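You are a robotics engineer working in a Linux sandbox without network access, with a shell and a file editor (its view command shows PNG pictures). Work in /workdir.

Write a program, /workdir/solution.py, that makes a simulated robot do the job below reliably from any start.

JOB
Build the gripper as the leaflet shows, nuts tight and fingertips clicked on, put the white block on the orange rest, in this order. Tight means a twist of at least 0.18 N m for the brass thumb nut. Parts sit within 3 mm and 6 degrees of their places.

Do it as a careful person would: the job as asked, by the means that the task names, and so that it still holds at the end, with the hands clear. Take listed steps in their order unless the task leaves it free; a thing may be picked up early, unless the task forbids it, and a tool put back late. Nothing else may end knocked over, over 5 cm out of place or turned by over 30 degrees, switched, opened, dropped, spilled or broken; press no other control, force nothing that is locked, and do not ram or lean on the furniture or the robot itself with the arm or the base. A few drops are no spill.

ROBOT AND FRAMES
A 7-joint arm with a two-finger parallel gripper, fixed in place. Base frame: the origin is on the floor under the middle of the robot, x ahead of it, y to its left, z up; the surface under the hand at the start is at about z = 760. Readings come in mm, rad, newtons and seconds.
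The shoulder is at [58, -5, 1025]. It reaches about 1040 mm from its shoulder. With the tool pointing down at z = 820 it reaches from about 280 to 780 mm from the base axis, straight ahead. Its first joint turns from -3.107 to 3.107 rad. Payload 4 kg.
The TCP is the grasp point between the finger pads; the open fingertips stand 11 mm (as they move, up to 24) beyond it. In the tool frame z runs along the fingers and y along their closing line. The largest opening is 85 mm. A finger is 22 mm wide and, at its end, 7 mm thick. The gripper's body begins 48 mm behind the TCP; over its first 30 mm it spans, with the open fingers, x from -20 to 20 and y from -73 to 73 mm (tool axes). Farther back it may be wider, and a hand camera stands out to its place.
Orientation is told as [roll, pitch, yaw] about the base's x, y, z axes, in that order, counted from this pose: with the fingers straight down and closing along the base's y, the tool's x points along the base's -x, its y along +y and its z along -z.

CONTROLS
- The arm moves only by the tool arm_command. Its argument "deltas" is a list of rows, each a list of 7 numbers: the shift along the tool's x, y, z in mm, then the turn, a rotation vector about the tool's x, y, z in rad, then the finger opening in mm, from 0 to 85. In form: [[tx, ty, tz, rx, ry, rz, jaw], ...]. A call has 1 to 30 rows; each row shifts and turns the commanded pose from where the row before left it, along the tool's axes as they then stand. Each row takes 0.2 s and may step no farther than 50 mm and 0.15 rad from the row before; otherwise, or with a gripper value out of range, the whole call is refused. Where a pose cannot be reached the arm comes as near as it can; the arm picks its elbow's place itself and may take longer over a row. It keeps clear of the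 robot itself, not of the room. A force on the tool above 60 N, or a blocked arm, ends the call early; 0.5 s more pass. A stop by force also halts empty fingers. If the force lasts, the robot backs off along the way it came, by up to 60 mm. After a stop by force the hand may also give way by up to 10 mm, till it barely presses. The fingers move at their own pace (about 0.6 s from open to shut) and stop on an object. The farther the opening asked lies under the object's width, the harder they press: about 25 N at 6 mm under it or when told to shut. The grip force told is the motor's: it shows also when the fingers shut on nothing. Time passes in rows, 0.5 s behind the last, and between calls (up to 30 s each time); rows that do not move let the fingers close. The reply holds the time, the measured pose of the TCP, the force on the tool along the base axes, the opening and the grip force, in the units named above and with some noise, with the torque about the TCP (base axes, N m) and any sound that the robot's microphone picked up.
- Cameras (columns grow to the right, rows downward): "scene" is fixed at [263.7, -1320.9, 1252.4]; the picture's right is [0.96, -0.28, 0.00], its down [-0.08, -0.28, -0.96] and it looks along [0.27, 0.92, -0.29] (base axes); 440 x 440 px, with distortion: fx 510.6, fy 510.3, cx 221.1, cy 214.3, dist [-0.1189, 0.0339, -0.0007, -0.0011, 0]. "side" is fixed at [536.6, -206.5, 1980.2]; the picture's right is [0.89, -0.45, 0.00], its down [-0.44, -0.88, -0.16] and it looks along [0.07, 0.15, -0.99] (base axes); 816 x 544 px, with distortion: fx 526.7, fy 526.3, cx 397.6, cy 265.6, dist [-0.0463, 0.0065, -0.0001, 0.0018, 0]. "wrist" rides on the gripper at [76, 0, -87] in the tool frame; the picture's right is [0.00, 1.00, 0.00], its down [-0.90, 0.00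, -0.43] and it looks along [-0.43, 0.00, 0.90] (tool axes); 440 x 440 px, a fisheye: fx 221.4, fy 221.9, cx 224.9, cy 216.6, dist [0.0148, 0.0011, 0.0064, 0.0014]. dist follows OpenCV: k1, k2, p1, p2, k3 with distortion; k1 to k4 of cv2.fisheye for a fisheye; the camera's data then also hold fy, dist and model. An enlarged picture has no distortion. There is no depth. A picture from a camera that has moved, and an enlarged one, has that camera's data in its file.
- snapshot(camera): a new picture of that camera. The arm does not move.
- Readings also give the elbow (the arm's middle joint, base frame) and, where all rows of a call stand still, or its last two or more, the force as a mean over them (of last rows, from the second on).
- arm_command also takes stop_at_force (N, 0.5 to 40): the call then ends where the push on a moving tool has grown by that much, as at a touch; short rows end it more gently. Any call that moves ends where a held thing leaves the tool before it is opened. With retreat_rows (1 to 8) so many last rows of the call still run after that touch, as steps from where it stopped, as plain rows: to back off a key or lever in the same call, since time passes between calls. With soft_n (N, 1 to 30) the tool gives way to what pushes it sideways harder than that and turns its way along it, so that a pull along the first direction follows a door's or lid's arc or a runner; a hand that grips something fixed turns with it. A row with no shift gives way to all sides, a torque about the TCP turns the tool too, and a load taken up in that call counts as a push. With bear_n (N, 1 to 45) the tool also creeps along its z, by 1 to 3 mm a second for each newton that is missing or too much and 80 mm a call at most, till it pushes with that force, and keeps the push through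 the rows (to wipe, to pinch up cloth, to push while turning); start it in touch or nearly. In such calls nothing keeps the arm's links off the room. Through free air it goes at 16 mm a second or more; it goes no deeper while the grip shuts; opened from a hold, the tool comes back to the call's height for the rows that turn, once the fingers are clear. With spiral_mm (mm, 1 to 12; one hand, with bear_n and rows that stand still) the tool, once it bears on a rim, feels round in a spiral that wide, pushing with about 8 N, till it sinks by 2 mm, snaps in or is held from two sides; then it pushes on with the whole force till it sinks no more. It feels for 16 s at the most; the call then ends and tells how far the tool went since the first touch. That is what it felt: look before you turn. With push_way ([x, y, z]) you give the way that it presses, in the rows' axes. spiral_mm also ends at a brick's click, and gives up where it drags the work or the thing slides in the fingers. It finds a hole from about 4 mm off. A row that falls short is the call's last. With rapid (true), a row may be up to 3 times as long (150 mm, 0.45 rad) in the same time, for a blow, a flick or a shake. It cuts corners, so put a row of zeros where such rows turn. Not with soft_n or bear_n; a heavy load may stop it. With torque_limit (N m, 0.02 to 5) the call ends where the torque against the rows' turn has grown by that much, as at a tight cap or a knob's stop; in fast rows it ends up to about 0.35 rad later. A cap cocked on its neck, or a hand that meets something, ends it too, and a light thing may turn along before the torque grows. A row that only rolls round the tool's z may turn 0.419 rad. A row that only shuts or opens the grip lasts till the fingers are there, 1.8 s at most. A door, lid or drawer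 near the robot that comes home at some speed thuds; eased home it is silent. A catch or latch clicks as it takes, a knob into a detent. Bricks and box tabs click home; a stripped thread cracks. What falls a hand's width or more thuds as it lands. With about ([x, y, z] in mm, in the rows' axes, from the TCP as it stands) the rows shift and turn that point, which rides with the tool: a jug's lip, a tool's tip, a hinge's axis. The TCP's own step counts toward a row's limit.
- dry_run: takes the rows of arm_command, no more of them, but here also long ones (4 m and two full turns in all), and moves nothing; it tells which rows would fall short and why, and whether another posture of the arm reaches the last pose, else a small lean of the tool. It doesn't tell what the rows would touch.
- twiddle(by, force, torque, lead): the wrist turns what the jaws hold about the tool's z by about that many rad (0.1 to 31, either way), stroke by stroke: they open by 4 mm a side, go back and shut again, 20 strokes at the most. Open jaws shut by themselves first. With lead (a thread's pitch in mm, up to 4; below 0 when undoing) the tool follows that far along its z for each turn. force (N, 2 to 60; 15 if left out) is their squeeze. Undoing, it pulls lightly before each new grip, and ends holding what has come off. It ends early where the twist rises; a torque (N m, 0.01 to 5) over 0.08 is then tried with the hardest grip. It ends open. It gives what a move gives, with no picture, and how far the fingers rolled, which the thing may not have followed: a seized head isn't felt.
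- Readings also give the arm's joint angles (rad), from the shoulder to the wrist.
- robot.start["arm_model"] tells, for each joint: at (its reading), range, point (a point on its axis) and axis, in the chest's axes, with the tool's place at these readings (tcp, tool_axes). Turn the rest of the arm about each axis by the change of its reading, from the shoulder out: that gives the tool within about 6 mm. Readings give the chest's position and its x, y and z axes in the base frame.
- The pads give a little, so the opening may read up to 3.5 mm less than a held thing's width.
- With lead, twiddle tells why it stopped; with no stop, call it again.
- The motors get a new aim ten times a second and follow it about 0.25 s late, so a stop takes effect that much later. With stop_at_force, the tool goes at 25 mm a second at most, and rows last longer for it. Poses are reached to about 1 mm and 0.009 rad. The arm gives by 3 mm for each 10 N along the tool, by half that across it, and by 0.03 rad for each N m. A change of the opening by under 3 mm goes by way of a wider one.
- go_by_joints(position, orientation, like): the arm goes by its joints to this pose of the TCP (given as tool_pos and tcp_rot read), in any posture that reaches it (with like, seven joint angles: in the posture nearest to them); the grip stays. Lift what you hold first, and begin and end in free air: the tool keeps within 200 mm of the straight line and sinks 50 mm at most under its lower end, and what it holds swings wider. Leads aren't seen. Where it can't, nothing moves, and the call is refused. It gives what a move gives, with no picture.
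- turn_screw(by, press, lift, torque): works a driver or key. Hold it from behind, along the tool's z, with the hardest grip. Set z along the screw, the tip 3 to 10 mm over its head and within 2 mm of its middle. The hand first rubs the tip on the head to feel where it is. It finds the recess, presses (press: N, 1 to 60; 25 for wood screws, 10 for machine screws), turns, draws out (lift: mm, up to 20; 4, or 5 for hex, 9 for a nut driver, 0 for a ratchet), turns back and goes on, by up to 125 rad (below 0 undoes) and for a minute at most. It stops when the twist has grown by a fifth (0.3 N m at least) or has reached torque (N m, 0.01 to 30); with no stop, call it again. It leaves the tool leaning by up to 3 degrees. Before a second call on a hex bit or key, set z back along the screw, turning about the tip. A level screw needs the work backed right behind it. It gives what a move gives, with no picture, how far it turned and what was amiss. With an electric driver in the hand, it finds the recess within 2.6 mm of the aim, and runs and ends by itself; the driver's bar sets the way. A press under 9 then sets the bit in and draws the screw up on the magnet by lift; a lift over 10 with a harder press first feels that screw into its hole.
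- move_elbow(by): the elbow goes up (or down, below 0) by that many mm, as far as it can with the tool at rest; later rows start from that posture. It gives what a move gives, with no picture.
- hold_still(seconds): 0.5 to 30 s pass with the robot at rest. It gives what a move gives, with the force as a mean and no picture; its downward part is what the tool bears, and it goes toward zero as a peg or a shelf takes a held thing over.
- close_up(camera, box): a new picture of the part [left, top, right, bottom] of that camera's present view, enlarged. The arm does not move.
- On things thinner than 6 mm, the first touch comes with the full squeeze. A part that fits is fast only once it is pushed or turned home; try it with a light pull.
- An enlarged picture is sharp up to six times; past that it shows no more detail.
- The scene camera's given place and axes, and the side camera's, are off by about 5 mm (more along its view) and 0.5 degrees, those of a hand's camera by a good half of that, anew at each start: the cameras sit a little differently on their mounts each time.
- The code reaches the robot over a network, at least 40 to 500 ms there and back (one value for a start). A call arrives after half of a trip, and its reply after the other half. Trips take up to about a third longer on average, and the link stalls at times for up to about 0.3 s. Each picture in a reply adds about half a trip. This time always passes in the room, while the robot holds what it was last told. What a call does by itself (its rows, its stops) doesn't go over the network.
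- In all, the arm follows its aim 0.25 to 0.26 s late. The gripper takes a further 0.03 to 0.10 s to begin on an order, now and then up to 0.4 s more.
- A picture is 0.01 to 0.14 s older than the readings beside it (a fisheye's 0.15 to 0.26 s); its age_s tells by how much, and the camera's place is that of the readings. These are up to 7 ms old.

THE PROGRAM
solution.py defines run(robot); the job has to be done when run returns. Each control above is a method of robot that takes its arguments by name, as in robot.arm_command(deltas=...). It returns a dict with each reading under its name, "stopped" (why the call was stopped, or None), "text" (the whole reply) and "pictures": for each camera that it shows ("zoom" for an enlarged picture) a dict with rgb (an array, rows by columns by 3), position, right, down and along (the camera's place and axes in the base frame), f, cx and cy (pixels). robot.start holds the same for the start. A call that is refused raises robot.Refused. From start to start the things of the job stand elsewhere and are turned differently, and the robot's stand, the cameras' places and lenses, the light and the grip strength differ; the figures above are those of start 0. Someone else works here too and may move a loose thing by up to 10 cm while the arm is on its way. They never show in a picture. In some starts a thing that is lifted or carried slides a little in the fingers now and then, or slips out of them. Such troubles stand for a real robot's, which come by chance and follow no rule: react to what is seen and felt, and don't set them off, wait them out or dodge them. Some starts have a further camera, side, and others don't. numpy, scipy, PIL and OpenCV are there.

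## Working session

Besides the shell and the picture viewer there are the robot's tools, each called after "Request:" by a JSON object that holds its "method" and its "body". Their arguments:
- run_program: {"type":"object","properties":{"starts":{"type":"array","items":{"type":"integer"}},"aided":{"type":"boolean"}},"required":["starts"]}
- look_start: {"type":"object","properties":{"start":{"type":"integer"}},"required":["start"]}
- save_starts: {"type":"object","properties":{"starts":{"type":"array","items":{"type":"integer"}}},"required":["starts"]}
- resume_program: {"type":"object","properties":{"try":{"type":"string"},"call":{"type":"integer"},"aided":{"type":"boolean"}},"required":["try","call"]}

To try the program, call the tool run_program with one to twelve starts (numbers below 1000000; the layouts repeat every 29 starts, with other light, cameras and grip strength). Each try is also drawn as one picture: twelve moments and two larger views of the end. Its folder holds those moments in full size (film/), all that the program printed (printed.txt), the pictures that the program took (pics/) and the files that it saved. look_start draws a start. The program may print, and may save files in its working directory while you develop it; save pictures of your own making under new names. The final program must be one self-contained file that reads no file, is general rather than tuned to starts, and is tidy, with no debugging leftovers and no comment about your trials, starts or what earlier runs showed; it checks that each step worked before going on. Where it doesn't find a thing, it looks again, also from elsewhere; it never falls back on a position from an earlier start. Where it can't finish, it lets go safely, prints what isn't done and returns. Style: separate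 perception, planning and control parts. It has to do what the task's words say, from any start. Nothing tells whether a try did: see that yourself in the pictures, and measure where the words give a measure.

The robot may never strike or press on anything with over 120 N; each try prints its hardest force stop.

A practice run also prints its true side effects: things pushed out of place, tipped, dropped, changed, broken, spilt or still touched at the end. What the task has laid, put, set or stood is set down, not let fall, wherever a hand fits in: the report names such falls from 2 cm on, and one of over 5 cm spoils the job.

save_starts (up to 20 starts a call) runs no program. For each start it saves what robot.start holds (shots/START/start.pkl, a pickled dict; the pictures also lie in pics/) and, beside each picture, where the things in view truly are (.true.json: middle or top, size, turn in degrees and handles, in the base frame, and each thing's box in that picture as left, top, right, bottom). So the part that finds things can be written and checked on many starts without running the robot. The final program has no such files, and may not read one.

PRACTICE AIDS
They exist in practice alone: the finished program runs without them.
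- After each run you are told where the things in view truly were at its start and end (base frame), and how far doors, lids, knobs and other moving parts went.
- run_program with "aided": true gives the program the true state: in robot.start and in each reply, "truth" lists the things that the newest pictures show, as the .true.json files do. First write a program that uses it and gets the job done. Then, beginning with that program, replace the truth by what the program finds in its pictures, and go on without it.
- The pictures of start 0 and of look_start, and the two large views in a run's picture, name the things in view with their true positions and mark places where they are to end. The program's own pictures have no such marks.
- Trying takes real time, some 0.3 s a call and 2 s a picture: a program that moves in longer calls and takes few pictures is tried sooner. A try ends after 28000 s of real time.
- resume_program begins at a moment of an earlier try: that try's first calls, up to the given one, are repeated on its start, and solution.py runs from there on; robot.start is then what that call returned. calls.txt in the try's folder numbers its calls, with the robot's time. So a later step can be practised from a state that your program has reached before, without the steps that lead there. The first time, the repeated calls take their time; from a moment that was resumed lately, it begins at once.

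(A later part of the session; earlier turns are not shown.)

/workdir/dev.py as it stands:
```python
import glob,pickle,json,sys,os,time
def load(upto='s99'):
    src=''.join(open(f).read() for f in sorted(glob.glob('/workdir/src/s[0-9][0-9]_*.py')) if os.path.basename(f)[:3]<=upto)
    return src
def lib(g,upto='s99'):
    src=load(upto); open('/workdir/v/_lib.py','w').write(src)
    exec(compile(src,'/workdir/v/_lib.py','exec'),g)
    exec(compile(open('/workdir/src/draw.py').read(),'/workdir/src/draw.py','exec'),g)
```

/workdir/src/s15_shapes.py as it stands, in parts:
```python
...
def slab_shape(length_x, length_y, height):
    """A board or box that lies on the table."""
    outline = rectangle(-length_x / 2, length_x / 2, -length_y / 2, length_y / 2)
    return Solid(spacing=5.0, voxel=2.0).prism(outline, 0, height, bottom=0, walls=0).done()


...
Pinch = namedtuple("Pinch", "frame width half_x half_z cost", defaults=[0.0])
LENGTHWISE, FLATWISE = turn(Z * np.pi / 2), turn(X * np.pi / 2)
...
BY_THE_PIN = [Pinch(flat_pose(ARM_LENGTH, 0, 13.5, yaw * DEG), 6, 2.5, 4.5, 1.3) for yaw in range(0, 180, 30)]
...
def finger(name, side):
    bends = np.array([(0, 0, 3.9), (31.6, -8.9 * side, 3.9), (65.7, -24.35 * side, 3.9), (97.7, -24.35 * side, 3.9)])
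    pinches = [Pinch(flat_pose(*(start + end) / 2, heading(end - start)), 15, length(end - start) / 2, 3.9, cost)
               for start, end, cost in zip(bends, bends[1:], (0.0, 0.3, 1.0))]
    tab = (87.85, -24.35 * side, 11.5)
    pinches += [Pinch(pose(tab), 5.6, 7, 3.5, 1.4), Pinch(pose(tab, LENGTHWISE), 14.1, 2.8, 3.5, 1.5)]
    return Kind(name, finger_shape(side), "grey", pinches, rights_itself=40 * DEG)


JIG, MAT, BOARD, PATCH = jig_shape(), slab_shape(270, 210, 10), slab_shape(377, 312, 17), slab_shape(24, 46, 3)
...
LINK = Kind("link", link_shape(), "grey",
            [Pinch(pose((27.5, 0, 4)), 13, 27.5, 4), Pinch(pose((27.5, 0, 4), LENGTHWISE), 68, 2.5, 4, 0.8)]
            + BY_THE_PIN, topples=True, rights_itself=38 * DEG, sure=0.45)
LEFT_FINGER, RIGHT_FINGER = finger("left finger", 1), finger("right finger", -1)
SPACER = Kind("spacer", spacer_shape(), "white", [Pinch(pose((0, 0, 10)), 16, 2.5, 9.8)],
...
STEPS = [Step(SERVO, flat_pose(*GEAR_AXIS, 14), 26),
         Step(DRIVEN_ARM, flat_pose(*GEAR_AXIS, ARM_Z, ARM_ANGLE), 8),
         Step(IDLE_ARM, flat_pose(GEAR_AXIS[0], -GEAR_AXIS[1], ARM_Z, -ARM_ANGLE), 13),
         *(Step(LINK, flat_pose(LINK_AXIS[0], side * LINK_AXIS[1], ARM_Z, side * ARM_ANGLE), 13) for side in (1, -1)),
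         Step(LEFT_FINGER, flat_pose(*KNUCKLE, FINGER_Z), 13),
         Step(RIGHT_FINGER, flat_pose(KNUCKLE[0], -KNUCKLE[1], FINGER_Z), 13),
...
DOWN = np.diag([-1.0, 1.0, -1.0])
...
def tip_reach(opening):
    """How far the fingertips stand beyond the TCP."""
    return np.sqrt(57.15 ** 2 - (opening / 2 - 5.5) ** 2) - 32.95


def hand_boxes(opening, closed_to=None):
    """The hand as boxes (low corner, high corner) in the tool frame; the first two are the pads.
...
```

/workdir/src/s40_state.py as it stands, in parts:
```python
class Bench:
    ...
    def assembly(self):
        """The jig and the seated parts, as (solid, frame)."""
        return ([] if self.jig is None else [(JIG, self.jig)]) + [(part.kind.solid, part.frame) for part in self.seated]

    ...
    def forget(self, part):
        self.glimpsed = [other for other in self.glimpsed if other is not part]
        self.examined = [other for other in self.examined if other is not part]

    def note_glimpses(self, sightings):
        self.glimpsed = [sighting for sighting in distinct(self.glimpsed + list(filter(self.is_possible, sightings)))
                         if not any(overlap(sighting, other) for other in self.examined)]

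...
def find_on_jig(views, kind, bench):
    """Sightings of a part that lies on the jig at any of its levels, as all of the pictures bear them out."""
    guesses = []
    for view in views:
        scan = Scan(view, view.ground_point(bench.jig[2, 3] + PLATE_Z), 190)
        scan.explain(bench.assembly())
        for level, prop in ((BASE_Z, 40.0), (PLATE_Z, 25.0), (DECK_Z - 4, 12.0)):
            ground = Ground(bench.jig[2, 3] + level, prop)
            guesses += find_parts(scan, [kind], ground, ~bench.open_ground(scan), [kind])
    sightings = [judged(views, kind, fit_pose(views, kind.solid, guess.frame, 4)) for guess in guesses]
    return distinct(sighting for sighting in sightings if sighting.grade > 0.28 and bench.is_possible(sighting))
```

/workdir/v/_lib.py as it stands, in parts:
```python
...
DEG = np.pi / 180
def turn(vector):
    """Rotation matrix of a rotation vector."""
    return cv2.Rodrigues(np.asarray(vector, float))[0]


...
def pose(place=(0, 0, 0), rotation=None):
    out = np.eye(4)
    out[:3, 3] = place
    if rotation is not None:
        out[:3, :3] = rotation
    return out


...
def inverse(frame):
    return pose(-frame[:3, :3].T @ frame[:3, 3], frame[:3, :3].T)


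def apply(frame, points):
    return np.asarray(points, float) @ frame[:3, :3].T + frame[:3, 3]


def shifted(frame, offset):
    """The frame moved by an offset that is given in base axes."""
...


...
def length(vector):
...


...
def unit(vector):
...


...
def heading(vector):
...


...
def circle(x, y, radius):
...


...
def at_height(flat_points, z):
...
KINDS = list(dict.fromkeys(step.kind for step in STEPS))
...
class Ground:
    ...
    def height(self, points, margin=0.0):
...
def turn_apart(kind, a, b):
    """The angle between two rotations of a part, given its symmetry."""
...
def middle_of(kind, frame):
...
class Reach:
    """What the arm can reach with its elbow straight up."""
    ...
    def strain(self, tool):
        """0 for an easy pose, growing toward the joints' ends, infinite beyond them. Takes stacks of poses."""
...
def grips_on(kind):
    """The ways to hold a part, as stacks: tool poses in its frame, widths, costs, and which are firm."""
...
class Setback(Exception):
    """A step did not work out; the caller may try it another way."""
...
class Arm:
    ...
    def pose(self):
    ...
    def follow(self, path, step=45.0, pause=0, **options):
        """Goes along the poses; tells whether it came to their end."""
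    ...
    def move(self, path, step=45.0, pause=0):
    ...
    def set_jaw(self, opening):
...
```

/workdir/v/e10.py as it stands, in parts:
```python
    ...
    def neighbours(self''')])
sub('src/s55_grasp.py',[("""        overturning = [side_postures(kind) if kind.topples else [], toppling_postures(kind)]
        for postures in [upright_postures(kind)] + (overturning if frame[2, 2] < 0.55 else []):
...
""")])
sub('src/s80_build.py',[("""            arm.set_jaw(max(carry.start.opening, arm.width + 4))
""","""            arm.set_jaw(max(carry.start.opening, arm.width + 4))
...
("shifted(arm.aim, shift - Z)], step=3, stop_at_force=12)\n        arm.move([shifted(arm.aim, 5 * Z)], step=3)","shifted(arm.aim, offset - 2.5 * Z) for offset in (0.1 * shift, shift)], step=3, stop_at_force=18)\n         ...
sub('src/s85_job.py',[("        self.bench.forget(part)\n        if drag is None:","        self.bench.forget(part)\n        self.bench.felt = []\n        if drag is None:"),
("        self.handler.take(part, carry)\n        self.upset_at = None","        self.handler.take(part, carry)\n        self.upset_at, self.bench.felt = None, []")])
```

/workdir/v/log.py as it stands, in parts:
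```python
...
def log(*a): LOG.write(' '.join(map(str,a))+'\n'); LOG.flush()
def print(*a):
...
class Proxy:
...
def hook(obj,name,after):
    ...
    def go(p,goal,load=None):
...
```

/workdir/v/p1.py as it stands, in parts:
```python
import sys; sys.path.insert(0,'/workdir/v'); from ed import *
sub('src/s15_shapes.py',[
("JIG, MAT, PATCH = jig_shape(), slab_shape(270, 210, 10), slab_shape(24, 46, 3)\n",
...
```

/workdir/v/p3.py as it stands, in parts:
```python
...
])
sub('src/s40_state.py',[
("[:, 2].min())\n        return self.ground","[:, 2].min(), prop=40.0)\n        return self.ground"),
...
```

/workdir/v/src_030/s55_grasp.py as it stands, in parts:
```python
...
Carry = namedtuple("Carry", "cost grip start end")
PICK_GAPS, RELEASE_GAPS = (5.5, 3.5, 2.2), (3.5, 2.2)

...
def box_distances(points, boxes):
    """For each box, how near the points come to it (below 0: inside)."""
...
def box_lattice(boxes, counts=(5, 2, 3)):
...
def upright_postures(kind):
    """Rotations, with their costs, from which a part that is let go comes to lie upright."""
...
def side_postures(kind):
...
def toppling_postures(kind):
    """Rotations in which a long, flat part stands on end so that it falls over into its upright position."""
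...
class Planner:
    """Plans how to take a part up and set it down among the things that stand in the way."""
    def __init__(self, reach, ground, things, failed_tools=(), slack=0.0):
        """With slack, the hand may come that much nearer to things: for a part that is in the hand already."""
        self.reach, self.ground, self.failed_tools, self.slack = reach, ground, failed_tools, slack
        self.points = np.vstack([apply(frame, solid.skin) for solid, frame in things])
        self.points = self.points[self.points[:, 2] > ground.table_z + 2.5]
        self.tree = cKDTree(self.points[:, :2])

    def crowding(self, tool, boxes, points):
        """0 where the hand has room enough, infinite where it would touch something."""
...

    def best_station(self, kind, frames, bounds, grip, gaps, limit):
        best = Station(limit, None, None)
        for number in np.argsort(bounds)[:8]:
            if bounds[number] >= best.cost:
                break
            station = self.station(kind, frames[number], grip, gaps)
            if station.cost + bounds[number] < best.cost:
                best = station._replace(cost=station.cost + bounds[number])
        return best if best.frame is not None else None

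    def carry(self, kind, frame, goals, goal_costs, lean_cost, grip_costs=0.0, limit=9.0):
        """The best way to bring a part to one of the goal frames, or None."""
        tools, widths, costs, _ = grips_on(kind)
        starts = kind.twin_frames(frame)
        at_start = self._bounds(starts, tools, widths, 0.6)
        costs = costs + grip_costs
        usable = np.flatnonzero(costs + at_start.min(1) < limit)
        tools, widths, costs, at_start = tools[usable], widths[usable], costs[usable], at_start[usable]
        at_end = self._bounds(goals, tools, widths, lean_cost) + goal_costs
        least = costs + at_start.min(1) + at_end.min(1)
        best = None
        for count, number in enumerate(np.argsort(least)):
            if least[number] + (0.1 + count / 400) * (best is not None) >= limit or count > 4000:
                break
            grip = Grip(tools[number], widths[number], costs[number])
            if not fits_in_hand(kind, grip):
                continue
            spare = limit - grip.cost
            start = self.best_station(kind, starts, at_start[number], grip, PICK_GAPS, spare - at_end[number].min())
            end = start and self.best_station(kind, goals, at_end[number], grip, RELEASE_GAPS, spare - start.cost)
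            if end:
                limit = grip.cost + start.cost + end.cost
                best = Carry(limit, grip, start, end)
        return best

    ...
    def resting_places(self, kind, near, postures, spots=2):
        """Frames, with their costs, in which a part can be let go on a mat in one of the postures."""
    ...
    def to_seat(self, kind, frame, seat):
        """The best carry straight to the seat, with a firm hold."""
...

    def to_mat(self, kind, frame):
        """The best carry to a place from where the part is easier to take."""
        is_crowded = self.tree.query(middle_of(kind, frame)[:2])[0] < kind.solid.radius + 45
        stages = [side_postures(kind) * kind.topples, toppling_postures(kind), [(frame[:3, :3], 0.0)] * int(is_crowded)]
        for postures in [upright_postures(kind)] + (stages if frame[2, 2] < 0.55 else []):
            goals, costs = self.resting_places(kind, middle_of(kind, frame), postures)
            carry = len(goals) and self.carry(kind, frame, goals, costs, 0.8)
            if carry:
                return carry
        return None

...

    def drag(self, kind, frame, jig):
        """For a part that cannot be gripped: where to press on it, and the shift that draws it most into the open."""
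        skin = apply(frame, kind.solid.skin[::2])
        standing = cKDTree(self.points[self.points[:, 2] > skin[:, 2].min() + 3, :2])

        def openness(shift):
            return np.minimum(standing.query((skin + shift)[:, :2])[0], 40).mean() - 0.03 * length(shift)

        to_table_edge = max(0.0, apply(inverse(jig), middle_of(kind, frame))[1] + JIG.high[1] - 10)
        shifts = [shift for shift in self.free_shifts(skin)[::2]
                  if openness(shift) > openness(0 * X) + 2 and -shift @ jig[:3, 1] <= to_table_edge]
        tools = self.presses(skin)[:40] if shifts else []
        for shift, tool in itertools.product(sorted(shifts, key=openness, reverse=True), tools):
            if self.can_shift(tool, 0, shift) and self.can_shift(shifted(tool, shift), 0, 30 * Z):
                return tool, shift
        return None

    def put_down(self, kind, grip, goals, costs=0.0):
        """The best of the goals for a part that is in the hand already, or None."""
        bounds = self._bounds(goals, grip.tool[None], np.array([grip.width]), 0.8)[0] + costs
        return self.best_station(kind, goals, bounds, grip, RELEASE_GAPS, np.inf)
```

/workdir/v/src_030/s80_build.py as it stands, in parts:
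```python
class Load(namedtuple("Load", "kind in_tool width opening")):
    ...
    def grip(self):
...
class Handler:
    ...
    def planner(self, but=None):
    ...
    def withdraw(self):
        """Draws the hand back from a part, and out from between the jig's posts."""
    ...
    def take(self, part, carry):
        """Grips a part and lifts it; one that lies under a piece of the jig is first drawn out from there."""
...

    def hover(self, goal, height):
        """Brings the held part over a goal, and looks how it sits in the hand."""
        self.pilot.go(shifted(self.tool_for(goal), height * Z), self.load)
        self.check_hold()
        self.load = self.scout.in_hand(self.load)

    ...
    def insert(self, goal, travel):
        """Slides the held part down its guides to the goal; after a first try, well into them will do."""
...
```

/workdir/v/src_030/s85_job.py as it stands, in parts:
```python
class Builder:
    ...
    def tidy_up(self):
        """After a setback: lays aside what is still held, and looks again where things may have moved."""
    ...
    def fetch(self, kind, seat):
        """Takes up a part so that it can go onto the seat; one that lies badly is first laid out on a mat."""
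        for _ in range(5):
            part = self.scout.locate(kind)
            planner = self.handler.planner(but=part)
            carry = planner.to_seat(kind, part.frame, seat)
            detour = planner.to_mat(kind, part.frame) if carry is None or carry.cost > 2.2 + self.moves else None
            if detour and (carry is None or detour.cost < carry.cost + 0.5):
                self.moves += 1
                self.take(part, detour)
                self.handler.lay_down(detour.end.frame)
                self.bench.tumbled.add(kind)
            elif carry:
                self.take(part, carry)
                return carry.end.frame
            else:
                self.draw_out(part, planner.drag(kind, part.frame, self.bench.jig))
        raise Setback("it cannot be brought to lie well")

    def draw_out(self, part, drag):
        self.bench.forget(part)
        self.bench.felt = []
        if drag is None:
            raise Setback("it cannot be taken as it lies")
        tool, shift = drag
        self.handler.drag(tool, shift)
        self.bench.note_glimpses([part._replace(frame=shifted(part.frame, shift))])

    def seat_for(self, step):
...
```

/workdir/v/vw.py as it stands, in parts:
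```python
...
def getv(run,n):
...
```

```bash
cd /workdir; cat v/log.py; cat v/vw.py; cat v/n12.py; cat v/sum.py; cat py
```

```text
# ---- dev wrapper: logging, checkpoints, resume
import builtins,traceback
LOG=open('log.txt','w'); np.set_printoptions(precision=1,suppress=True,linewidth=220,sign=' ')
def log(*a): LOG.write(' '.join(map(str,a))+'\n'); LOG.flush()
def print(*a):
    log("!!",*a)
    if not str(a[0]).startswith("Setback"): builtins.print(str(a[0])[:90])
KN={k.name:k for k in KINDS}
TN={'servo':'gripper servo','gear arm with seven teeth':'gear arm','gear arm with six teeth':'gear arm','link':'finger link','left finger':'gripper finger','right finger':'gripper finger','spacer':'nylon spacer','cover':'gear cover','thumb nut':'brass thumb nut','fingertip':'fingertip','white block':'white block'}
G=dict(n=0,truth=[],views=0,b=None)
os.makedirs('vw',exist_ok=True)
def sh(k): return k.name.replace('gear arm with ','').replace(' teeth','')
def terr(kind,frame):
    c=[t for t in G['truth'] or [] if t['name']==TN[kind.name]]
    if not c: return ''
    t=min(c,key=lambda t:length(middle_of(kind,frame)-t['centre']))
    return 'err%s tilt%s'%(middle_of(kind,frame)-t['centre'],t.get('tilt'))
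def sg(s): return '%s g%.2f %s t%.0f %s'%(sh(s.kind),s.grade,middle_of(s.kind,s.frame).round(),angle_between(s.frame[:3,2],Z)/DEG,terr(s.kind,s.frame))
def diff(a,b,kind=None):
    p=kind.solid.centre if kind else np.zeros(3)
    return 'd%s r%s'%(a[:3,:3].T@(apply(b,p)-apply(a,p)),turn_vector(a[:3,:3].T@b[:3,:3])/DEG)
class Proxy:
    def __init__(s,r): s.r=r; s.start=r.start; s.Refused=r.Refused
    def __getattr__(s,name):
        f=getattr(s.r,name)
        def g(**k):
            G['n']+=1
            try: r=f(**k)
            except s.Refused as e:
                log('   #%d refused'%G['n'],name,e)
                if name=='go_by_joints':
                    a=G['b'].arm; log('     from',a.pose[:3,3],np.array(a.reading['tcp_rot'])/DEG,a.joints/DEG,'to',np.array(k['position']),np.array(k['orientation'])/DEG,np.array(k.get('like',0))/DEG)
                raise
            if isinstance(r,dict):
                if r.get('truth') and name=='close_up': G['truth']=r['truth']
                opts={a:b for a,b in k.items() if a not in('deltas','position','orientation','like','box','camera')}
                extra={a:b for a,b in r.items() if a not in STD and not a.startswith('stopped')}
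                if name!='close_up': G['last']=(name,k.get('deltas'))
                if name!='close_up' and (r.get('stopped') or extra or (opts and name!='hold_still' and 'stop_at_force' not in k)):
                    log('   #%d'%G['n'],name[:7],opts,'z%.1f'%r['tool_pos'][2],'F',np.array(r['contact_force']),'Tz %.2f'%r['torque'][2],'w%.1f g%.0f'%(r['width'],r['grip_force']),(r.get('stopped') or '').replace('the force on the tool changed by as much as was asked','FORCE')[:(24 if 'stop_at_force' in k else 300)],extra or '')
            return r
        return g
STD={'mean force',"joints allow a turn about the tool's z of",'stopped in row','clock','tool_pos','tcp_rot','contact_force','torque','width','grip_force','joint angles','elbow','chest position','chest axes','stopped','text','pictures','truth'}
def hook(obj,name,after):
    f=obj[name] if isinstance(obj,dict) else getattr(obj,name)
    def g(*a,**k):
        t0=time.process_time(); r=f(*a,**k); G['dt']=time.process_time()-t0; after(r,*a,**k); return r
    obj.__setitem__(name,g) if isinstance(obj,dict) else setattr(obj,name,g)
def _zoom(v,cam,*a,**k):
    G['views']+=1; v.n=G['views']; b=G['b']
    pickle.dump(dict(jpg=cv2.imencode('.png',v.rgb)[1],f=v.f,cx=v.middle[0],cy=v.middle[1],told=v.told,mount=cam.mount,tool=v.tool,width=cam.arm.width,truth=G['truth'],state=state(b),call=G['n']),open('vw/%d.pkl'%v.n,'wb'))
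def state(b):
    e=lambda l:[(s.kind.name,)+tuple(s[1:]) for s in l]
    return dict(jig=b.bench.jig,tz=b.bench.ground.table_z,slabs=[(None if s is MAT else s.high,f) for s,f in b.bench.ground.slabs],seated=e(b.bench.seated),glimpsed=e(b.bench.glimpsed),examined=e(b.bench.examined),load=b.handler.load and e([b.handler.load])[0],aim=b.arm.aim,jaw=b.arm.jaw,mount=b.scout.camera.mount,seats=b.scout.camera._seats[-60:],n=G['n'],tumbled=[k.name for k in b.bench.tumbled])
def restore(b,S):
    d=lambda l:[Sighting(KN[s[0]],*s[1:]) for s in l]
    B=b.bench; B.jig=S['jig']; B.ground.table_z=S['tz']; B.ground.slabs=[(MAT if h is None else slab_shape(2*h[0],2*h[1],h[2]),f) for h,f in S['slabs']]
    B.seated,B.glimpsed,B.examined=d(S['seated']),d(S['glimpsed']),d(S['examined']); same=length(np.subtract(S['pos'],b.arm.reading['tool_pos']))<1; b.arm.aim=S['aim'] if same else b.arm.pose; b.arm.jaw=S['jaw'] if same else b.arm.width; b.scout.camera.mount=S['mount']; b.scout.camera._seats=S['seats']; G['n']=S['n']; B.tumbled={KN[k] for k in S.get('tumbled',[])}
hook(Camera,'zoom',_zoom)
AIM=open('aim.txt','w')
def _aim(r,a,*x,**k):
    e=inverse(a.aim)@a.pose; AIM.write('%d %s %s %s %s\n'%(G['n'],G['last'][0][:5],k or '',a.pose[:3,3]-a.aim[:3,3],turn_vector(e)/DEG)); AIM.flush()
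for n_ in ('follow','swing_to','set_jaw'): hook(Arm,n_,_aim)
g_=globals()
hook(g_,'calibrate',lambda r,v,*a,**k:log('cal',r[1][:3,3],'%.2f'%(heading(r[1][:3,0])/DEG),r[0][:3,3],[round(float(support([x],JIG,r[1])),2) for x in v]))
hook(g_,'identify',lambda r,v,*a,**k:log('  id v%d'%v[0].n,sg(r),'%.0fs'%G['dt']))
hook(g_,'find_in_hand',lambda r,v,k,e:log('  hand v%d g%.2f'%(v.n,r.grade),'d',v.tool[:3,:3].T@(middle_of(k,r.frame)-middle_of(k,e)),'r',v.tool[:3,:3].T@turn_vector(r.frame[:3,:3]@e[:3,:3].T)/DEG,terr(k,r.frame),'aim',diff(G['b'].arm.aim,v.tool)))
hook(Scout,'survey',lambda r,s,*a,**k:log('survey v%d'%G['views'],'; '.join('%s %.2f'%(sh(x.kind),x.grade) for x in s.bench.glimpsed+s.bench.examined),[2*c[0].high for c in s.bench.cartons()]))
hook(Scout,'confirm',lambda r,s,p:log('  confirm v%d'%G['views'],diff(p.frame,r@p.frame,p.kind),terr(p.kind,r@p.frame)))
hook(Scout,'inspect',lambda r,s,k,seat:log('  inspect v%d g%.2f'%(G['views']-1,r.grade),diff(seat,r.frame,k),terr(k,r.frame)))
def _cy(cy): return 'None' if not cy else '%.1f(g%.1f s%.1f e%.1f) w%.0f o%.0f/%.0f lean %.0f/%.0f %.0fs'%(cy.cost,cy.grip.cost,cy.start.cost,cy.end.cost,cy.grip.width,cy.start.opening,cy.end.opening,lean_of(cy.start.frame@cy.grip.tool)/DEG,lean_of(cy.end.frame@cy.grip.tool)/DEG,G['dt'])
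hook(Planner,'to_seat',lambda r,*a:log('  to_seat',_cy(r)))
hook(Planner,'to_mat',lambda r,*a:log('  to_mat',_cy(r)))
hook(Handler,'take',lambda r,b,p,c:log('  took w%.1f g%.0f'%(b.arm.width,b.arm.reading['grip_force'])))
_complete=Builder.complete
def complete(b,step):
    k=len(b.bench.seated); S=state(b); S['start']=G['start']; S['pos']=b.arm.reading['tool_pos']; S['clock']=b.arm.reading['clock']
    pickle.dump(S,open('state%d.pkl'%k,'wb')); log('STEP',k,sh(step.kind),'call',G['n'],'clock %.0f real %.0f cpu %.0f'%(b.arm.reading['clock'],time.time()-G['t0'],time.process_time()))
    if k>=G.get('stop',99): raise Setback('dev stop')
    return _complete(b,step)
Builder.complete=complete
hook(Handler,'slide_down',lambda r,h,goal:log('  slide',h.arm.pose[:3,3]-h.tool_for(goal)[:3,3],'F',np.array(h.arm.reading['contact_force'])))
hook(Handler,'steer_to',lambda r,h,t:log('  steer',h.arm.pose[:3,3]-t[:3,3]))
hook(Handler,'click_on',lambda r,h,g:log('  clicked',h.arm.pose[:3,3]-h.tool_for(g)[:3,3]))
hook(g_,'misfit',lambda r,*a:r>0.5 and log('  misfit %.2f'%r))
hook(Handler,'nudge',lambda r,h,s:log('  nudge',s,'F',np.array(h.arm.reading['contact_force'])))
if os.path.exists('/workdir/v/NONUT'):
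    Builder.tighten=lambda b,step:b.scout.inspect(NUT,b.bench.jig@step.seat)
hook(Planner,'drag',lambda r,p,k,f,j:log('  drag',r and (apply(inverse(j),r[0][:3,3]),j[:3,:3].T@r[1]),'%.0fs'%G['dt']))
hook(Planner,'sidestep',lambda r,*a:log('  sidestep',r))
hook(g_,'find_on_jig',lambda r,v,*a:log('  onjig v%d'%v[0].n,'; '.join(sg(x) for x in r[:3])))
if os.path.exists('/workdir/v/DROP'):
    _go=Pilot.go; RNG=np.random.default_rng(); RATE=float(open('/workdir/v/DROP').read())
    def go(p,goal,load=None):
        a=p.arm
        if load and length((goal-a.aim)[:2,3])>60 and max(lean_of(a.aim),lean_of(goal))<32*DEG and RNG.random()<(0.6 if load.kind is BLOCK else RATE) and G.get('dropped')!=len(p.bench.seated):
            G['dropped']=len(p.bench.seated)
            path=p.airspace(33).low_path(a.aim,a.joints,goal,p.body(load)); k=RNG.integers(1,len(path)+1)
            a.move(path[:k]); j=a.jaw; a.set_jaw(a.width+10); a.set_jaw(j); a.rest()
            log('  DROP',apply(inverse(p.bench.jig),middle_of(load.kind,a.pose@load.in_tool)))
            raise Setback('forced')
        return _go(p,goal,load)
    Pilot.go=go
_init,_prepare,_run=Builder.__init__,Builder.prepare,run
def init(b,robot): _init(b,robot); G['b']=b
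def prepare(b): restore(b,G['S']) if 'S' in G else _prepare(b)
Builder.__init__,Builder.prepare=init,prepare
def run(robot):
    G['t0']=time.time(); P=Proxy(robot)
    if robot.start.get('clock',99)>5:
        f=open('/workdir/v/resume.txt').read().split(); G['S']=pickle.load(open('/workdir/runs/%s/state%s.pkl'%tuple(f[:2]),'rb')); log('resume',f)
        if len(f)>2: G['stop']=int(f[2])
        P.start=dict(G['S']['start'],**{k:v for k,v in robot.start.items() if k!='pictures'})
        if 'tool_pos' not in robot.start: P.start.update(robot.hold_still(seconds=0.5)); P.start['pictures']=G['S']['start']['pictures']
    G['start']={k:v for k,v in P.start.items() if k!='truth'}; G['start']['pictures']={'wrist':P.start['pictures']['wrist']}
    try: _run(P)
    except Exception: log(traceback.format_exc()); raise
    log('END call',G['n'],'clock %.0f real %.0f cpu %.0f'%(G['b'].arm.reading['clock'],time.time()-G['t0'],time.process_time()))
import dev; from dev import *; dev.lib(globals())
np.set_printoptions(precision=1,suppress=True,linewidth=200)
KN={k.name:k for k in KINDS}
def getv(run,n):
    run=glob.glob('/workdir/runs/'+run+'*')[0] if not os.path.isdir('/workdir/runs/'+run) else '/workdir/runs/'+run
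    z=pickle.load(open('%s/vw/%d.pkl'%(run,n),'rb')); S=z['state']; t=z['told']
    B=Bench(); d=lambda l:[Sighting(KN[s[0]],*s[1:]) for s in l]
    B.jig=S['jig']; B.ground.table_z=S['tz']; B.ground.slabs=[(MAT if h is None else slab_shape(2*h[0],2*h[1],h[2]),f) for h,f in S['slabs']]
    B.seated,B.glimpsed,B.examined=d(S['seated']),d(S['glimpsed']),d(S['examined'])
    v=View(dict(rgb=cv2.imdecode(z['jpg'],1),f=z['f'],cx=z['cx'],cy=z['cy'],position=t[:3,3],right=t[:3,0],down=t[:3,1],along=t[:3,2]),z['mount'],B.assembly()+B.cartons())
    v.tool=z['tool']; v.blockers.append((hand_shape(int(round(z['width']))),v.tool)); v.B=B; v.S=S; v.truth=z['truth']; v.n=n
    return v
if __name__=='__main__':
    ims=[]; k=float(os.environ.get('K',1))
    for a in sys.argv[2:]:
        run,n=(a.split(':') if ':' in a else (sys.argv[1],a)); n=n.rstrip('r'); v=getv(run,int(n)); B=v.B
        items=[(p.kind.solid,p.frame) for p in B.glimpsed+B.examined]
        if v.S['load']: items.append((KN[v.S['load'][0]].solid,v.tool@v.S['load'][1]))
        elif B.jig is not None and len(B.seated)<len(STEPS) and length((v.tool[:3,3]-B.jig[:3,3])[:2])<170: items.append((STEPS[len(B.seated)].kind.solid,B.jig@STEPS[len(B.seated)].seat))
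        im=overlay(v,[] if a.endswith('r') else items,k=1); s=480*k/max(im.shape[:2]); ims.append(label(cv2.resize(im,None,fx=s,fy=s,interpolation=cv2.INTER_AREA),a))
    sheet(ims,min(len(ims),int(os.environ.get('N',3))),'v/a.png')
from vw import *
r='030_start47'; vs=[getv(r,130+i) for i in range(3)]; B=vs[2].B; k=RIGHT_FINGER
if not os.path.exists('v/f47.npy'):
    g=find_on_jig(vs,k,B)[0]; p=identify(vs[1:],[k],middle_of(k,g.frame),B.ground_under(g),{k}); np.save('v/f47.npy',shifted(p.frame,2*Z))
f=np.load('v/f47.npy'); print(inverse(B.jig)@f)
R=Reach(pickle.load(open('/workdir/runs/'+r+'/state0.pkl','rb'))['start'])
P=Planner(R,B.ground,B.assembly())
def picks(k,f):
    tools,widths,costs,_=grips_on(k); b=P._bounds([f],tools,widths,0.6)[:,0]+costs; ok=np.flatnonzero(np.isfinite(b)); res={}
    for n in ok[np.argsort(b[ok])][::3]:
        g=Grip(tools[n],widths[n],costs[n]); e=res.setdefault(widths[n],[0,0,0,9])
        e[0]+=1
        if fits_in_hand(k,g):
            e[1]+=1; s=P.station(k,f,g,PICK_GAPS)
            if np.isfinite(s.cost): e[2]+=1; e[3]=min(e[3],round(s.cost+b[n],1))
    return res
print(picks(k,f))
k2=Kind('x',k.solid,'grey',[Pinch(p.frame@pose(rotation=FLATWISE),7.8,p.half_x,7.5,0.9) for p in k.pinches[:2]])
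print(picks(k2,f))
import re,glob,sys,numpy as np
for f in sorted(glob.glob('/workdir/runs/%s*/log.txt'%sys.argv[1]),key=lambda f:int(f.split('start')[1].split('/')[0])):
    s=open(f).read(); L=s.splitlines(); step=''; out=[]; tr={}
    for l in L:
        if l.startswith('STEP'): step=l.split()[1]
        if l.startswith('  steer'): tr[step]=tr.get(step,0)+1
        if l.startswith('!!') and 'is built' not in l: out.append(step+':'+l.split(': ',1)[-1][:28])
        if 'Traceback' in l: out.append('CRASH')
        if 'refused' in l and not l.startswith('!!'): out.append(step+':ref')
    print(f.split('/')[-2][4:],re.sub(r'.*END ','',L[-1])[:44],'mat',s.count('  took')-15,'retry',{k:v for k,v in tr.items() if v>1},' | '.join(out)[:330])
#!/bin/bash
cd /workdir; PYTHONPATH=/workdir:$PYTHONPATH exec python "$@"
```

```bash
cd /workdir; cp -r src v/src_031pre; cat > v/e11.py <<'EOF'
import sys; sys.path.insert(0,'/workdir/v'); from ed import *
import re
sub('src/s15_shapes.py',[
('''    tab = (87.85, -24.35 * side, 11.5)
''','''    pinches += [Pinch(pinch.frame @ pose(rotation=FLATWISE), 7.8, pinch.half_x, 7.5, 0.9) for pinch in pinches[:2]]
    tab = (87.85, -24.35 * side, 11.5)
'''),
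('''            [Pinch(pose((27.5, 0, 4)), 13, 27.5, 4), Pinch(pose((27.5, 0, 4), LENGTHWISE), 68, 2.5, 4, 0.8)]
            + BY_THE_PIN, topples=True, rights_itself=38 * DEG, sure=0.45)
''','''            [Pinch(pose((27.5, 0, 4)), 13, 27.5, 4), Pinch(pose((27.5, 0, 4), LENGTHWISE), 68, 2.5, 4, 0.8),
             Pinch(pose((24, 0, 4), FLATWISE), 8, 16, 6.5, 0.9), *BY_THE_PIN],
            topples=True, rights_itself=38 * DEG, sure=0.45)
''')])
s=open('src/s55_grasp.py').read()
a=s.index('    def to_mat(self'); b=s.index('    def put_down(self')
s=s[:a]+'''    def is_crowded(self, kind, frame):
        """Whether a part lies near another thing, or near a step in the ground."""
        middle, around = middle_of(kind, frame), kind.solid.radius + 40
        step = np.ptp(self.ground.height(middle + at_height(circle(0, 0, around), 0)))
        return step > 0 or self.tree.query(middle[:2])[0] < around

    def to_mat(self, kind, frame):
        """The best carry to a place from where the part is easier to take."""
        stages = [upright_postures(kind)]
        if frame[2, 2] < 0.55:
            stages += [side_postures(kind) * kind.topples, toppling_postures(kind)]
        if self.is_crowded(kind, frame):
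            stages.append([(frame[:3, :3], 0.0)])
        for postures in stages:
            goals, costs = self.resting_places(kind, middle_of(kind, frame), postures)
            carry = len(goals) and self.carry(kind, frame, goals, costs, 0.8)
            if carry:
                return carry
        return None

    def points_near(self, point, radius):
        return self.points[self.tree.query_ball_point(point[:2], radius)]

    def walls(self, skin):
        """Points of all that a part with this skin could slide against."""
        points = np.vstack([self.points] + [apply(frame, solid.skin) for solid, frame in self.ground.slabs])
        return points[points[:, 2] > skin[:, 2].min() + 3]

    def free_shifts(self, skin):
        """The level shifts, the shortest first, along which a part with this skin meets nothing."""
        walls = cKDTree(self.walls(skin))
        least, shifts = min(1.5, walls.query(skin)[0].min() - 0.5), []
        for way in at_height(circle(0, 0, 1), 0):
            shifts += itertools.takewhile(lambda shift: walls.query(skin + shift)[0].min() >= least,
                                          np.outer(np.arange(3, 61, 3), way))
        return sorted(shifts, key=length)

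    def can_shift(self, tool, opening, shift):
        """Whether the hand has room all along a shift."""
        boxes, points = hand_boxes(opening), self.points_near(tool[:3, 3], 200)
        return all(np.isfinite(self.crowding(shifted(tool, share * shift), boxes, points))
                   for share in np.linspace(0, 1, int(length(shift) / 6) + 2))

    def sidestep(self, kind, frame, grip):
        """The shortest level shift after which a gripped part can rise without catching under anything, or None."""
        skin = apply(frame, kind.solid.skin[::2])
        roofs = cKDTree(self.points[self.points[:, 2] > skin[:, 2].max() + 1, :2])
        for shift in [0 * X] + self.free_shifts(skin):
            if roofs.query((skin + shift)[:, :2])[0].min() > 1.8:
                if self.can_shift(frame @ grip.tool, grip.width, shift):
                    return shift
        return None

    def poses_behind(self, skin, way):
        """Poses in which the tips of the shut fingers stand just behind a part, to push it along a way."""
        boxes, (bottom, top) = hand_boxes(0), np.percentile(skin[:, 2], (0, 90))
        leans = [0 * X] + [turn(Z * quarter * np.pi / 2) @ way * 22 * DEG for quarter in range(4)]
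        for lean, quarter, z in itertools.product(leans, range(4), (bottom + 2.2, top - 3)):
            rotation = turn(lean) @ turn(Z * (heading(way) + quarter * np.pi / 2)) @ DOWN
            lowest = np.min(box_lattice(boxes[:4]) @ rotation[2])
            tip = np.r_[skin[:, :2].mean(0), z - lowest]
            tool = pose(tip - tip_reach(0) * rotation[:, 2] * (1, 1, 0), rotation)
            for steps in range(60):
                if box_distances(apply(inverse(tool), skin), boxes).min() > PUSH_GAP:
                    break
                tool = shifted(tool, -1.5 * way)
            if steps > 2 and np.isfinite(self.reach.strain(tool)):
                yield tool

    def push(self, kind, frame, jig):
        """For a part that cannot be gripped: the pose and the stroke by which to push it most into the open."""
        skin = apply(frame, kind.solid.skin[::3])
        walls = cKDTree(self.walls(skin)[:, :2])

        def openness(shift):
            return np.minimum(walls.query((skin + shift)[:, :2])[0], 40).mean() - 0.03 * length(shift)

        to_table_edge = max(0.0, apply(inverse(jig), middle_of(kind, frame))[1] + JIG.high[1] - 10)
        shifts = [shift for shift in self.free_shifts(skin)
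                  if length(shift) % 15 < 4 and openness(shift) > openness(0 * X) + 2
                  and -shift @ jig[:3, 1] <= to_table_edge]
        for shift in sorted(shifts, key=openness, reverse=True)[:60]:
            stroke = shift + PUSH_GAP * unit(shift)
            for tool in self.poses_behind(skin, unit(shift)):
                legs = (tool, 30 * Z), (tool, stroke), (shifted(tool, stroke), 30 * Z)
                if all(self.can_shift(start, 0, leg) for start, leg in legs):
                    return tool, stroke
        return None

'''+s[b:]
s=s.replace("PICK_GAPS, RELEASE_GAPS = (5.5, 3.5, 2.2), (3.5, 2.2)","PICK_GAPS, RELEASE_GAPS, PUSH_GAP = (5.5, 3.5, 2.2), (3.5, 2.2), 2.5")
open('src/s55_grasp.py','w').write(s)
s=open('src/s80_build.py').read()
a=s.index('    def drag(self'); b=s.index('    def hover(self')
s=s[:a]+'''    def push(self, tool, stroke):
        """Shoves a part along with the shut fingers."""
        arm = self.arm
        arm.set_jaw(0)
        self.pilot.go(shifted(tool, self.APPROACH * Z))
        if arm.follow([tool], step=2.5, stop_at_force=3):
            arm.follow([shifted(tool, stroke)], step=3, stop_at_force=5)
            arm.move([shifted(arm.aim, -PUSH_GAP * unit(stroke))])
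        self.withdraw()

'''+s[b:]
open('src/s80_build.py','w').write(s)
sub('src/s85_job.py',[
('''                self.draw_out(part, planner.drag(kind, part.frame, self.bench.jig))
''','''                self.push_out(part, planner.push(kind, part.frame, self.bench.jig))
'''),
('''    def draw_out(self, part, drag):
        self.bench.forget(part)
        self.bench.felt = []
        if drag is None:
            raise Setback("it cannot be taken as it lies")
        tool, shift = drag
        self.handler.drag(tool, shift)
        self.bench.note_glimpses([part._replace(frame=shifted(part.frame, shift))])
''','''    def push_out(self, part, push):
        """Pushes a part into the open, and looks where it has come to lie."""
        self.bench.forget(part)
        self.bench.felt = []
        if push is None:
            raise Setback("it cannot be taken as it lies")
        self.handler.push(*push)
        self.upset_at = middle_of(part.kind, part.frame) + push[1] / 2
        self.tidy_up()
''')])
sub('src/s40_state.py',[("guess.frame, 4)) for guess in guesses]","guess.frame, 7)) for guess in guesses]")])
sub('v/log.py',[("hook(Planner,'drag',lambda r,p,k,f,j:log('  drag',","hook(Planner,'push',lambda r,p,k,f,j:log('  push',"),
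("slabs=[(None if s is MAT else s.high,f)","slabs=[(None if s is MAT else 'B' if s is BOARD else s.high,f)"),
("(MAT if h is None else slab_shape(","(MAT if h is None else BOARD if isinstance(h,str) else slab_shape(")])
sub('v/vw.py',[("(MAT if h is None else slab_shape(","(MAT if h is None else BOARD if isinstance(h,str) else slab_shape(")])
EOF
python v/e11.py; cat > v/n13.py <<'EOF'
from vw import *
import time
r='030_start47'; vs=[getv(r,130+i) for i in range(3)]; B=vs[2].B; k=RIGHT_FINGER
f=np.load('v/f47.npy')
R=Reach(pickle.load(open('/workdir/runs/'+r+'/state0.pkl','rb'))['start'])
P=Planner(R,B.ground,B.assembly())
t=time.time(); c=P.to_seat(k,f,B.jig@STEPS[6].seat); print(c and c.cost,time.time()-t)
t=time.time(); c=P.to_mat(k,f); print(c and (c.cost,c.grip.width,c.end.frame[:3,2]),time.time()-t)
t=time.time(); c=P.push(k,f,B.jig); print(c and (inverse(B.jig)@c[0],B.jig[:3,:3].T@c[1]),time.time()-t)
t=time.time(); g=find_on_jig(vs,k,B); print([(round(x.grade,2),middle_of(k,x.frame)-middle_of(k,f),turn_apart(k,x.frame[:3,:3],f[:3,:3])/DEG) for x in g],time.time()-t)
EOF
./py v/n13.py; cat v/n10.py
```

```text
None 48.02160859107971
None 102.57082056999207
None 40.673813343048096
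[(np.float64(0.31), array([ 1.6,  0.9, -7.6]), np.float64(6.171628850117927))] 22.669638872146606
from vw import *
for r,n,k,c,tilt in pickle.load(open('v/onjig.pkl','rb'))[int(sys.argv[1])::2]:
    vs=[getv(r,n+i) for i in range(3)]; t0=time.time(); res=find_on_jig(vs,KN[k],vs[2].B)
    print(r,n,k[-12:],apply(inverse(vs[0].B.jig),c).round(),tilt,'|',' '.join('%.2f/%.0f'%(s.grade,length(middle_of(s.kind,s.frame)-c)) for s in res[:4]),'%.0fs'%(time.time()-t0),flush=True)
```

```bash
cd /workdir; cat > v/n14.py <<'EOF'
from vw import *
import time,cProfile,pstats
for k in KINDS:
    t=time.time(); print(k.name,len(grips_on(k)[0]),len(k.twins),len(k.solid.skin),'%.1f'%(time.time()-t))
r='030_start47'; vs=[getv(r,130+i) for i in range(3)]; B=vs[2].B; k=RIGHT_FINGER
f=np.load('v/f47.npy')
R=Reach(pickle.load(open('/workdir/runs/'+r+'/state0.pkl','rb'))['start'])
P=Planner(R,B.ground,B.assembly()); print(len(P.points))
pr=cProfile.Profile(); pr.enable(); c=P.to_seat(k,f,B.jig@STEPS[6].seat); pr.disable()
pstats.Stats(pr).sort_stats('cumtime').print_stats(12)
EOF
./py v/n14.py | cut -c1-150
```

```text
servo 51904 1 1456 1.6
gear arm with seven teeth 45596 1 1064 1.3
gear arm with six teeth 45596 1 1050 1.3
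link 56106 1 732 1.7
left finger 61460 1 1073 1.8
right finger 61460 1 1061 1.8
spacer 6975 48 390 0.2
cover 13194 2 1742 0.4
thumb nut 5734 24 639 0.2
fingertip 25472 2 782 0.7
white block 8730 4 1332 0.3
20525
         1445390 function calls in 40.373 seconds

   Ordered by: cumulative time
   List reduced from 115 to 12 due to restriction <12>

   ncalls  tottime  percall  cumtime  percall filename:lineno(function)
        1    0.000    0.000   40.380   40.380 /workdir/v/_lib.py:1712(to_seat)
        1    0.084    0.084   40.379   40.379 /workdir/v/_lib.py:1661(carry)
     2487    0.109    0.000   34.129    0.014 /workdir/v/_lib.py:1651(best_station)
     2487    0.301    0.000   33.966    0.014 /workdir/v/_lib.py:1613(station)
     7461    2.976    0.000   28.275    0.004 /workdir/v/_lib.py:1602(crowding)
    11462    8.524    0.001   26.224    0.002 /workdir/v/_lib.py:1527(box_distances)
   120491   16.934    0.000   16.934    0.000 {method 'reduce' of 'numpy.ufunc' objects}
    11462    0.047    0.000   11.650    0.001 {method 'max' of 'numpy.ndarray' objects}
     4001    0.069    0.000    6.060    0.002 /workdir/v/_lib.py:1571(fits_in_hand)
     2487    3.990    0.002    4.013    0.002 /workdir/v/_lib.py:1737(points_near)
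```

```bash
cd /workdir; cat > v/e12.py <<'EOF'
import sys; sys.path.insert(0,'/workdir/v'); from ed import *
sub('src/s55_grasp.py',[
('''PICK_GAPS, RELEASE_GAPS, PUSH_GAP = (5.5, 3.5, 2.2), (3.5, 2.2), 2.5
''','''PICK_GAPS, RELEASE_GAPS, PUSH_GAP = (5.5, 3.5, 2.2), (3.5, 2.2), 2.5
# Balls that just fit inside a finger: x, y from the pad's face, z from the tip, and the radius.
FINGER_BALLS = np.array([(x, 3.5, -3.5, 3.5) for x in (-7.5, 0, 7.5)]
                        + [(x, 6.5, z, 6.5) for x in (-4.5, 4.5) for z in (-12.5, -26)] + [(0, 20, -46, 8.5)])
'''),
('''    def best_station(self''','''    def fingers_collide(self, tools, widths):
        """A quick test for many tool poses: where the fingers, opened as little as will do, are surely in a thing."""
        openings, collides = widths + 2 * PICK_GAPS[-1], np.zeros(len(tools), bool)
        for side, (x, y, z, radius) in itertools.product((1, -1), FINGER_BALLS):
            local = np.c_[np.full(len(tools), x), side * (openings / 2 + y), tip_reach(openings) + z]
            centres = tools[:, :3, 3] + np.einsum("nij,nj->ni", tools[:, :3, :3], local)
            collides |= np.isfinite(self.space.query(centres, distance_upper_bound=radius + 0.7)[0])
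        return collides

    def best_station(self'''),
('''        self.tree = cKDTree(self.points[:, :2])
''','''        self.tree, self.space = cKDTree(self.points[:, :2]), cKDTree(self.points)
'''),
('''        least = costs + at_start.min(1) + at_end.min(1)
        best = None
        for count, number in enumerate(np.argsort(least)):
            if least[number] + (0.1 + count / 400) * (best is not None) >= limit or count > 4000:
                break
''','''        for frames, bounds in ((starts, at_start), (goals, at_end))[:1 + (len(goals) < 3)]:
            numbers, twins = np.nonzero(np.isfinite(bounds + at_end.min(1, keepdims=True)))
            collides = self.fingers_collide(frames[twins] @ tools[numbers], widths[numbers])
            bounds[numbers[collides], twins[collides]] = np.inf
        least = costs + at_start.min(1) + at_end.min(1)
        best = None
        for count, number in enumerate(np.argsort(least)):
            if least[number] + (0.1 + count / 400) * (best is not None) >= limit or count > 2500:
                break
''')])
EOF
python v/e12.py; ./py v/n13.py; cat v/c1.py; ls v/*.py | wc -l
```

```text
None 1.8439640998840332
(np.float64(5.002314178974328), np.float64(7.8), array([-0. , -0.6,  0.8])) 11.33916449546814
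None 36.66632556915283
[(np.float64(0.31), array([ 1.6,  0.9, -7.6]), np.float64(6.171628850117927))] 19.203245401382446
import dev; from dev import *; dev.lib(globals())
np.set_printoptions(precision=1,suppress=True,linewidth=200)
P={}; [P.update(pickle.load(open('v/poses_%s.pkl'%a,'rb'))) for a in 'ab']
KN={k.name:k for k in KINDS}
for s in map(int,sys.argv[1:]):
    D=P[s]; jig=D['jig']; R=Reach(pickle.load(open('shots/%d/start.pkl'%s,'rb')))
    g=Ground(jig[2,3]); g.slabs=[(MAT,f) for f in D['slabs']]
    loose=[(KN[n],f,t) for n,f,t in D['parts']]; done=[(JIG,jig)]; out=[]; t00=time.time()
    for st in STEPS[:-1]:
        c=[e for e in loose if e[0] is st.kind]
        if c:
            k,f,t=c[0]; loose=[e for e in loose if e is not c[0]]
            if k is FINGERTIP and f[2,2]<-.5: f=turned_about(f,f[:3,0]*np.pi,middle_of(k,f))
            t0=time.time(); pl=Planner(R,g,done+[(e[0].solid,e[1]) for e in loose])
            cy=pl.to_seat(k,f,jig@st.seat); how='seat'
            def show(cy): return 'None' if not cy else '%.1f(g%.1f s%.1f e%.1f) w%.0f o%.0f/%.0f lean %.0f/%.0f'%(cy.cost,cy.grip.cost,cy.start.cost,cy.end.cost,cy.grip.width,cy.start.opening,cy.end.opening,lean_of(cy.start.frame@cy.grip.tool)/DEG,lean_of(cy.end.frame@cy.grip.tool)/DEG)
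            if not cy or cy.cost>2.5:
                c2=pl.to_mat(k,f)
                if not c2 or c2.cost>2: print("  ",s,k.name[-10:],'t%d'%t['tilt'],'r%.0f'%R.distance(f[:3,3]),show(cy),'| mat',show(c2),'%.0fs'%(time.time()-t0))
            else: out.append('%.1f'%cy.cost)
        done.append((st.kind.solid,jig@st.seat))

89
```

```bash
cd /workdir; cat > v/e13.py <<'EOF'
import sys; sys.path.insert(0,'/workdir/v'); from ed import *
s=open('src/s55_grasp.py').read()
a=s.index('    def fingers_collide(self'); b=s.index('    def best_station(self')
s=s[:a]+'''    def _rule_out_collisions(self, bounds, frames, tools, widths):
        """Makes the bounds infinite where the fingers, opened as little as will do, would surely be in a thing."""
        grips, places = np.nonzero(np.isfinite(bounds))
        placed, openings = frames[places] @ tools[grips], widths[grips] + 2 * PICK_GAPS[-1]
        for side, (x, y, z, radius) in itertools.product((1, -1), FINGER_BALLS):
            local = np.c_[np.full(len(placed), x), side * (openings / 2 + y), tip_reach(openings) + z]
            centres = placed[:, :3, 3] + np.einsum("nij,nj->ni", placed[:, :3, :3], local)
            collides = np.isfinite(self.space.query(centres, distance_upper_bound=radius + 0.7)[0])
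            bounds[grips[collides], places[collides]] = np.inf

'''+s[b:]
open('src/s55_grasp.py','w').write(s)
sub('src/s55_grasp.py',[
('''        for frames, bounds in ((starts, at_start), (goals, at_end))[:1 + (len(goals) < 3)]:
            numbers, twins = np.nonzero(np.isfinite(bounds + at_end.min(1, keepdims=True)))
            collides = self.fingers_collide(frames[twins] @ tools[numbers], widths[numbers])
            bounds[numbers[collides], twins[collides]] = np.inf
''','''        if len(goals) <= len(starts):
            self._rule_out_collisions(at_end, goals, tools, widths)
        at_start[np.isinf(at_end.min(1))] = np.inf
        self._rule_out_collisions(at_start, starts, tools, widths)
''')])
EOF
python v/e13.py; tail -3 v/c1.py; ls v/sight*; (time ./py v/c1.py 1 2 3) 2>&1 | cut -c1-200 & (mkdir -p /tmp/old && cp -r dev.py v/c1.py /tmp/old/ && cat dev.py); wait
```

```text
            else: out.append('%.1f'%cy.cost)
        done.append((st.kind.solid,jig@st.seat))

v/sight1.pkl
v/sight10.pkl
v/sight11.pkl
v/sight12.pkl
v/sight15.pkl
v/sight17.pkl
v/sight2.pkl
v/sight24.pkl
v/sight3.pkl
v/sight6.pkl
v/sight7.pkl
v/sight8.pkl
import glob,pickle,json,sys,os,time
def load(upto='s99'):
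    src=''.join(open(f).read() for f in sorted(glob.glob('/workdir/src/s[0-9][0-9]_*.py')) if os.path.basename(f)[:3]<=upto)
    return src
def lib(g,upto='s99'):
    src=load(upto); open('/workdir/v/_lib.py','w').write(src)
    exec(compile(src,'/workdir/v/_lib.py','exec'),g)
    exec(compile(open('/workdir/src/draw.py').read(),'/workdir/src/draw.py','exec'),g)
   3 link t0 r751 None | mat 2.0(g1.5 s0.2 e0.3) w68 o79/75 lean 8/8 1s

real	0m35.024s
user	0m34.249s
sys	0m0.887s
```

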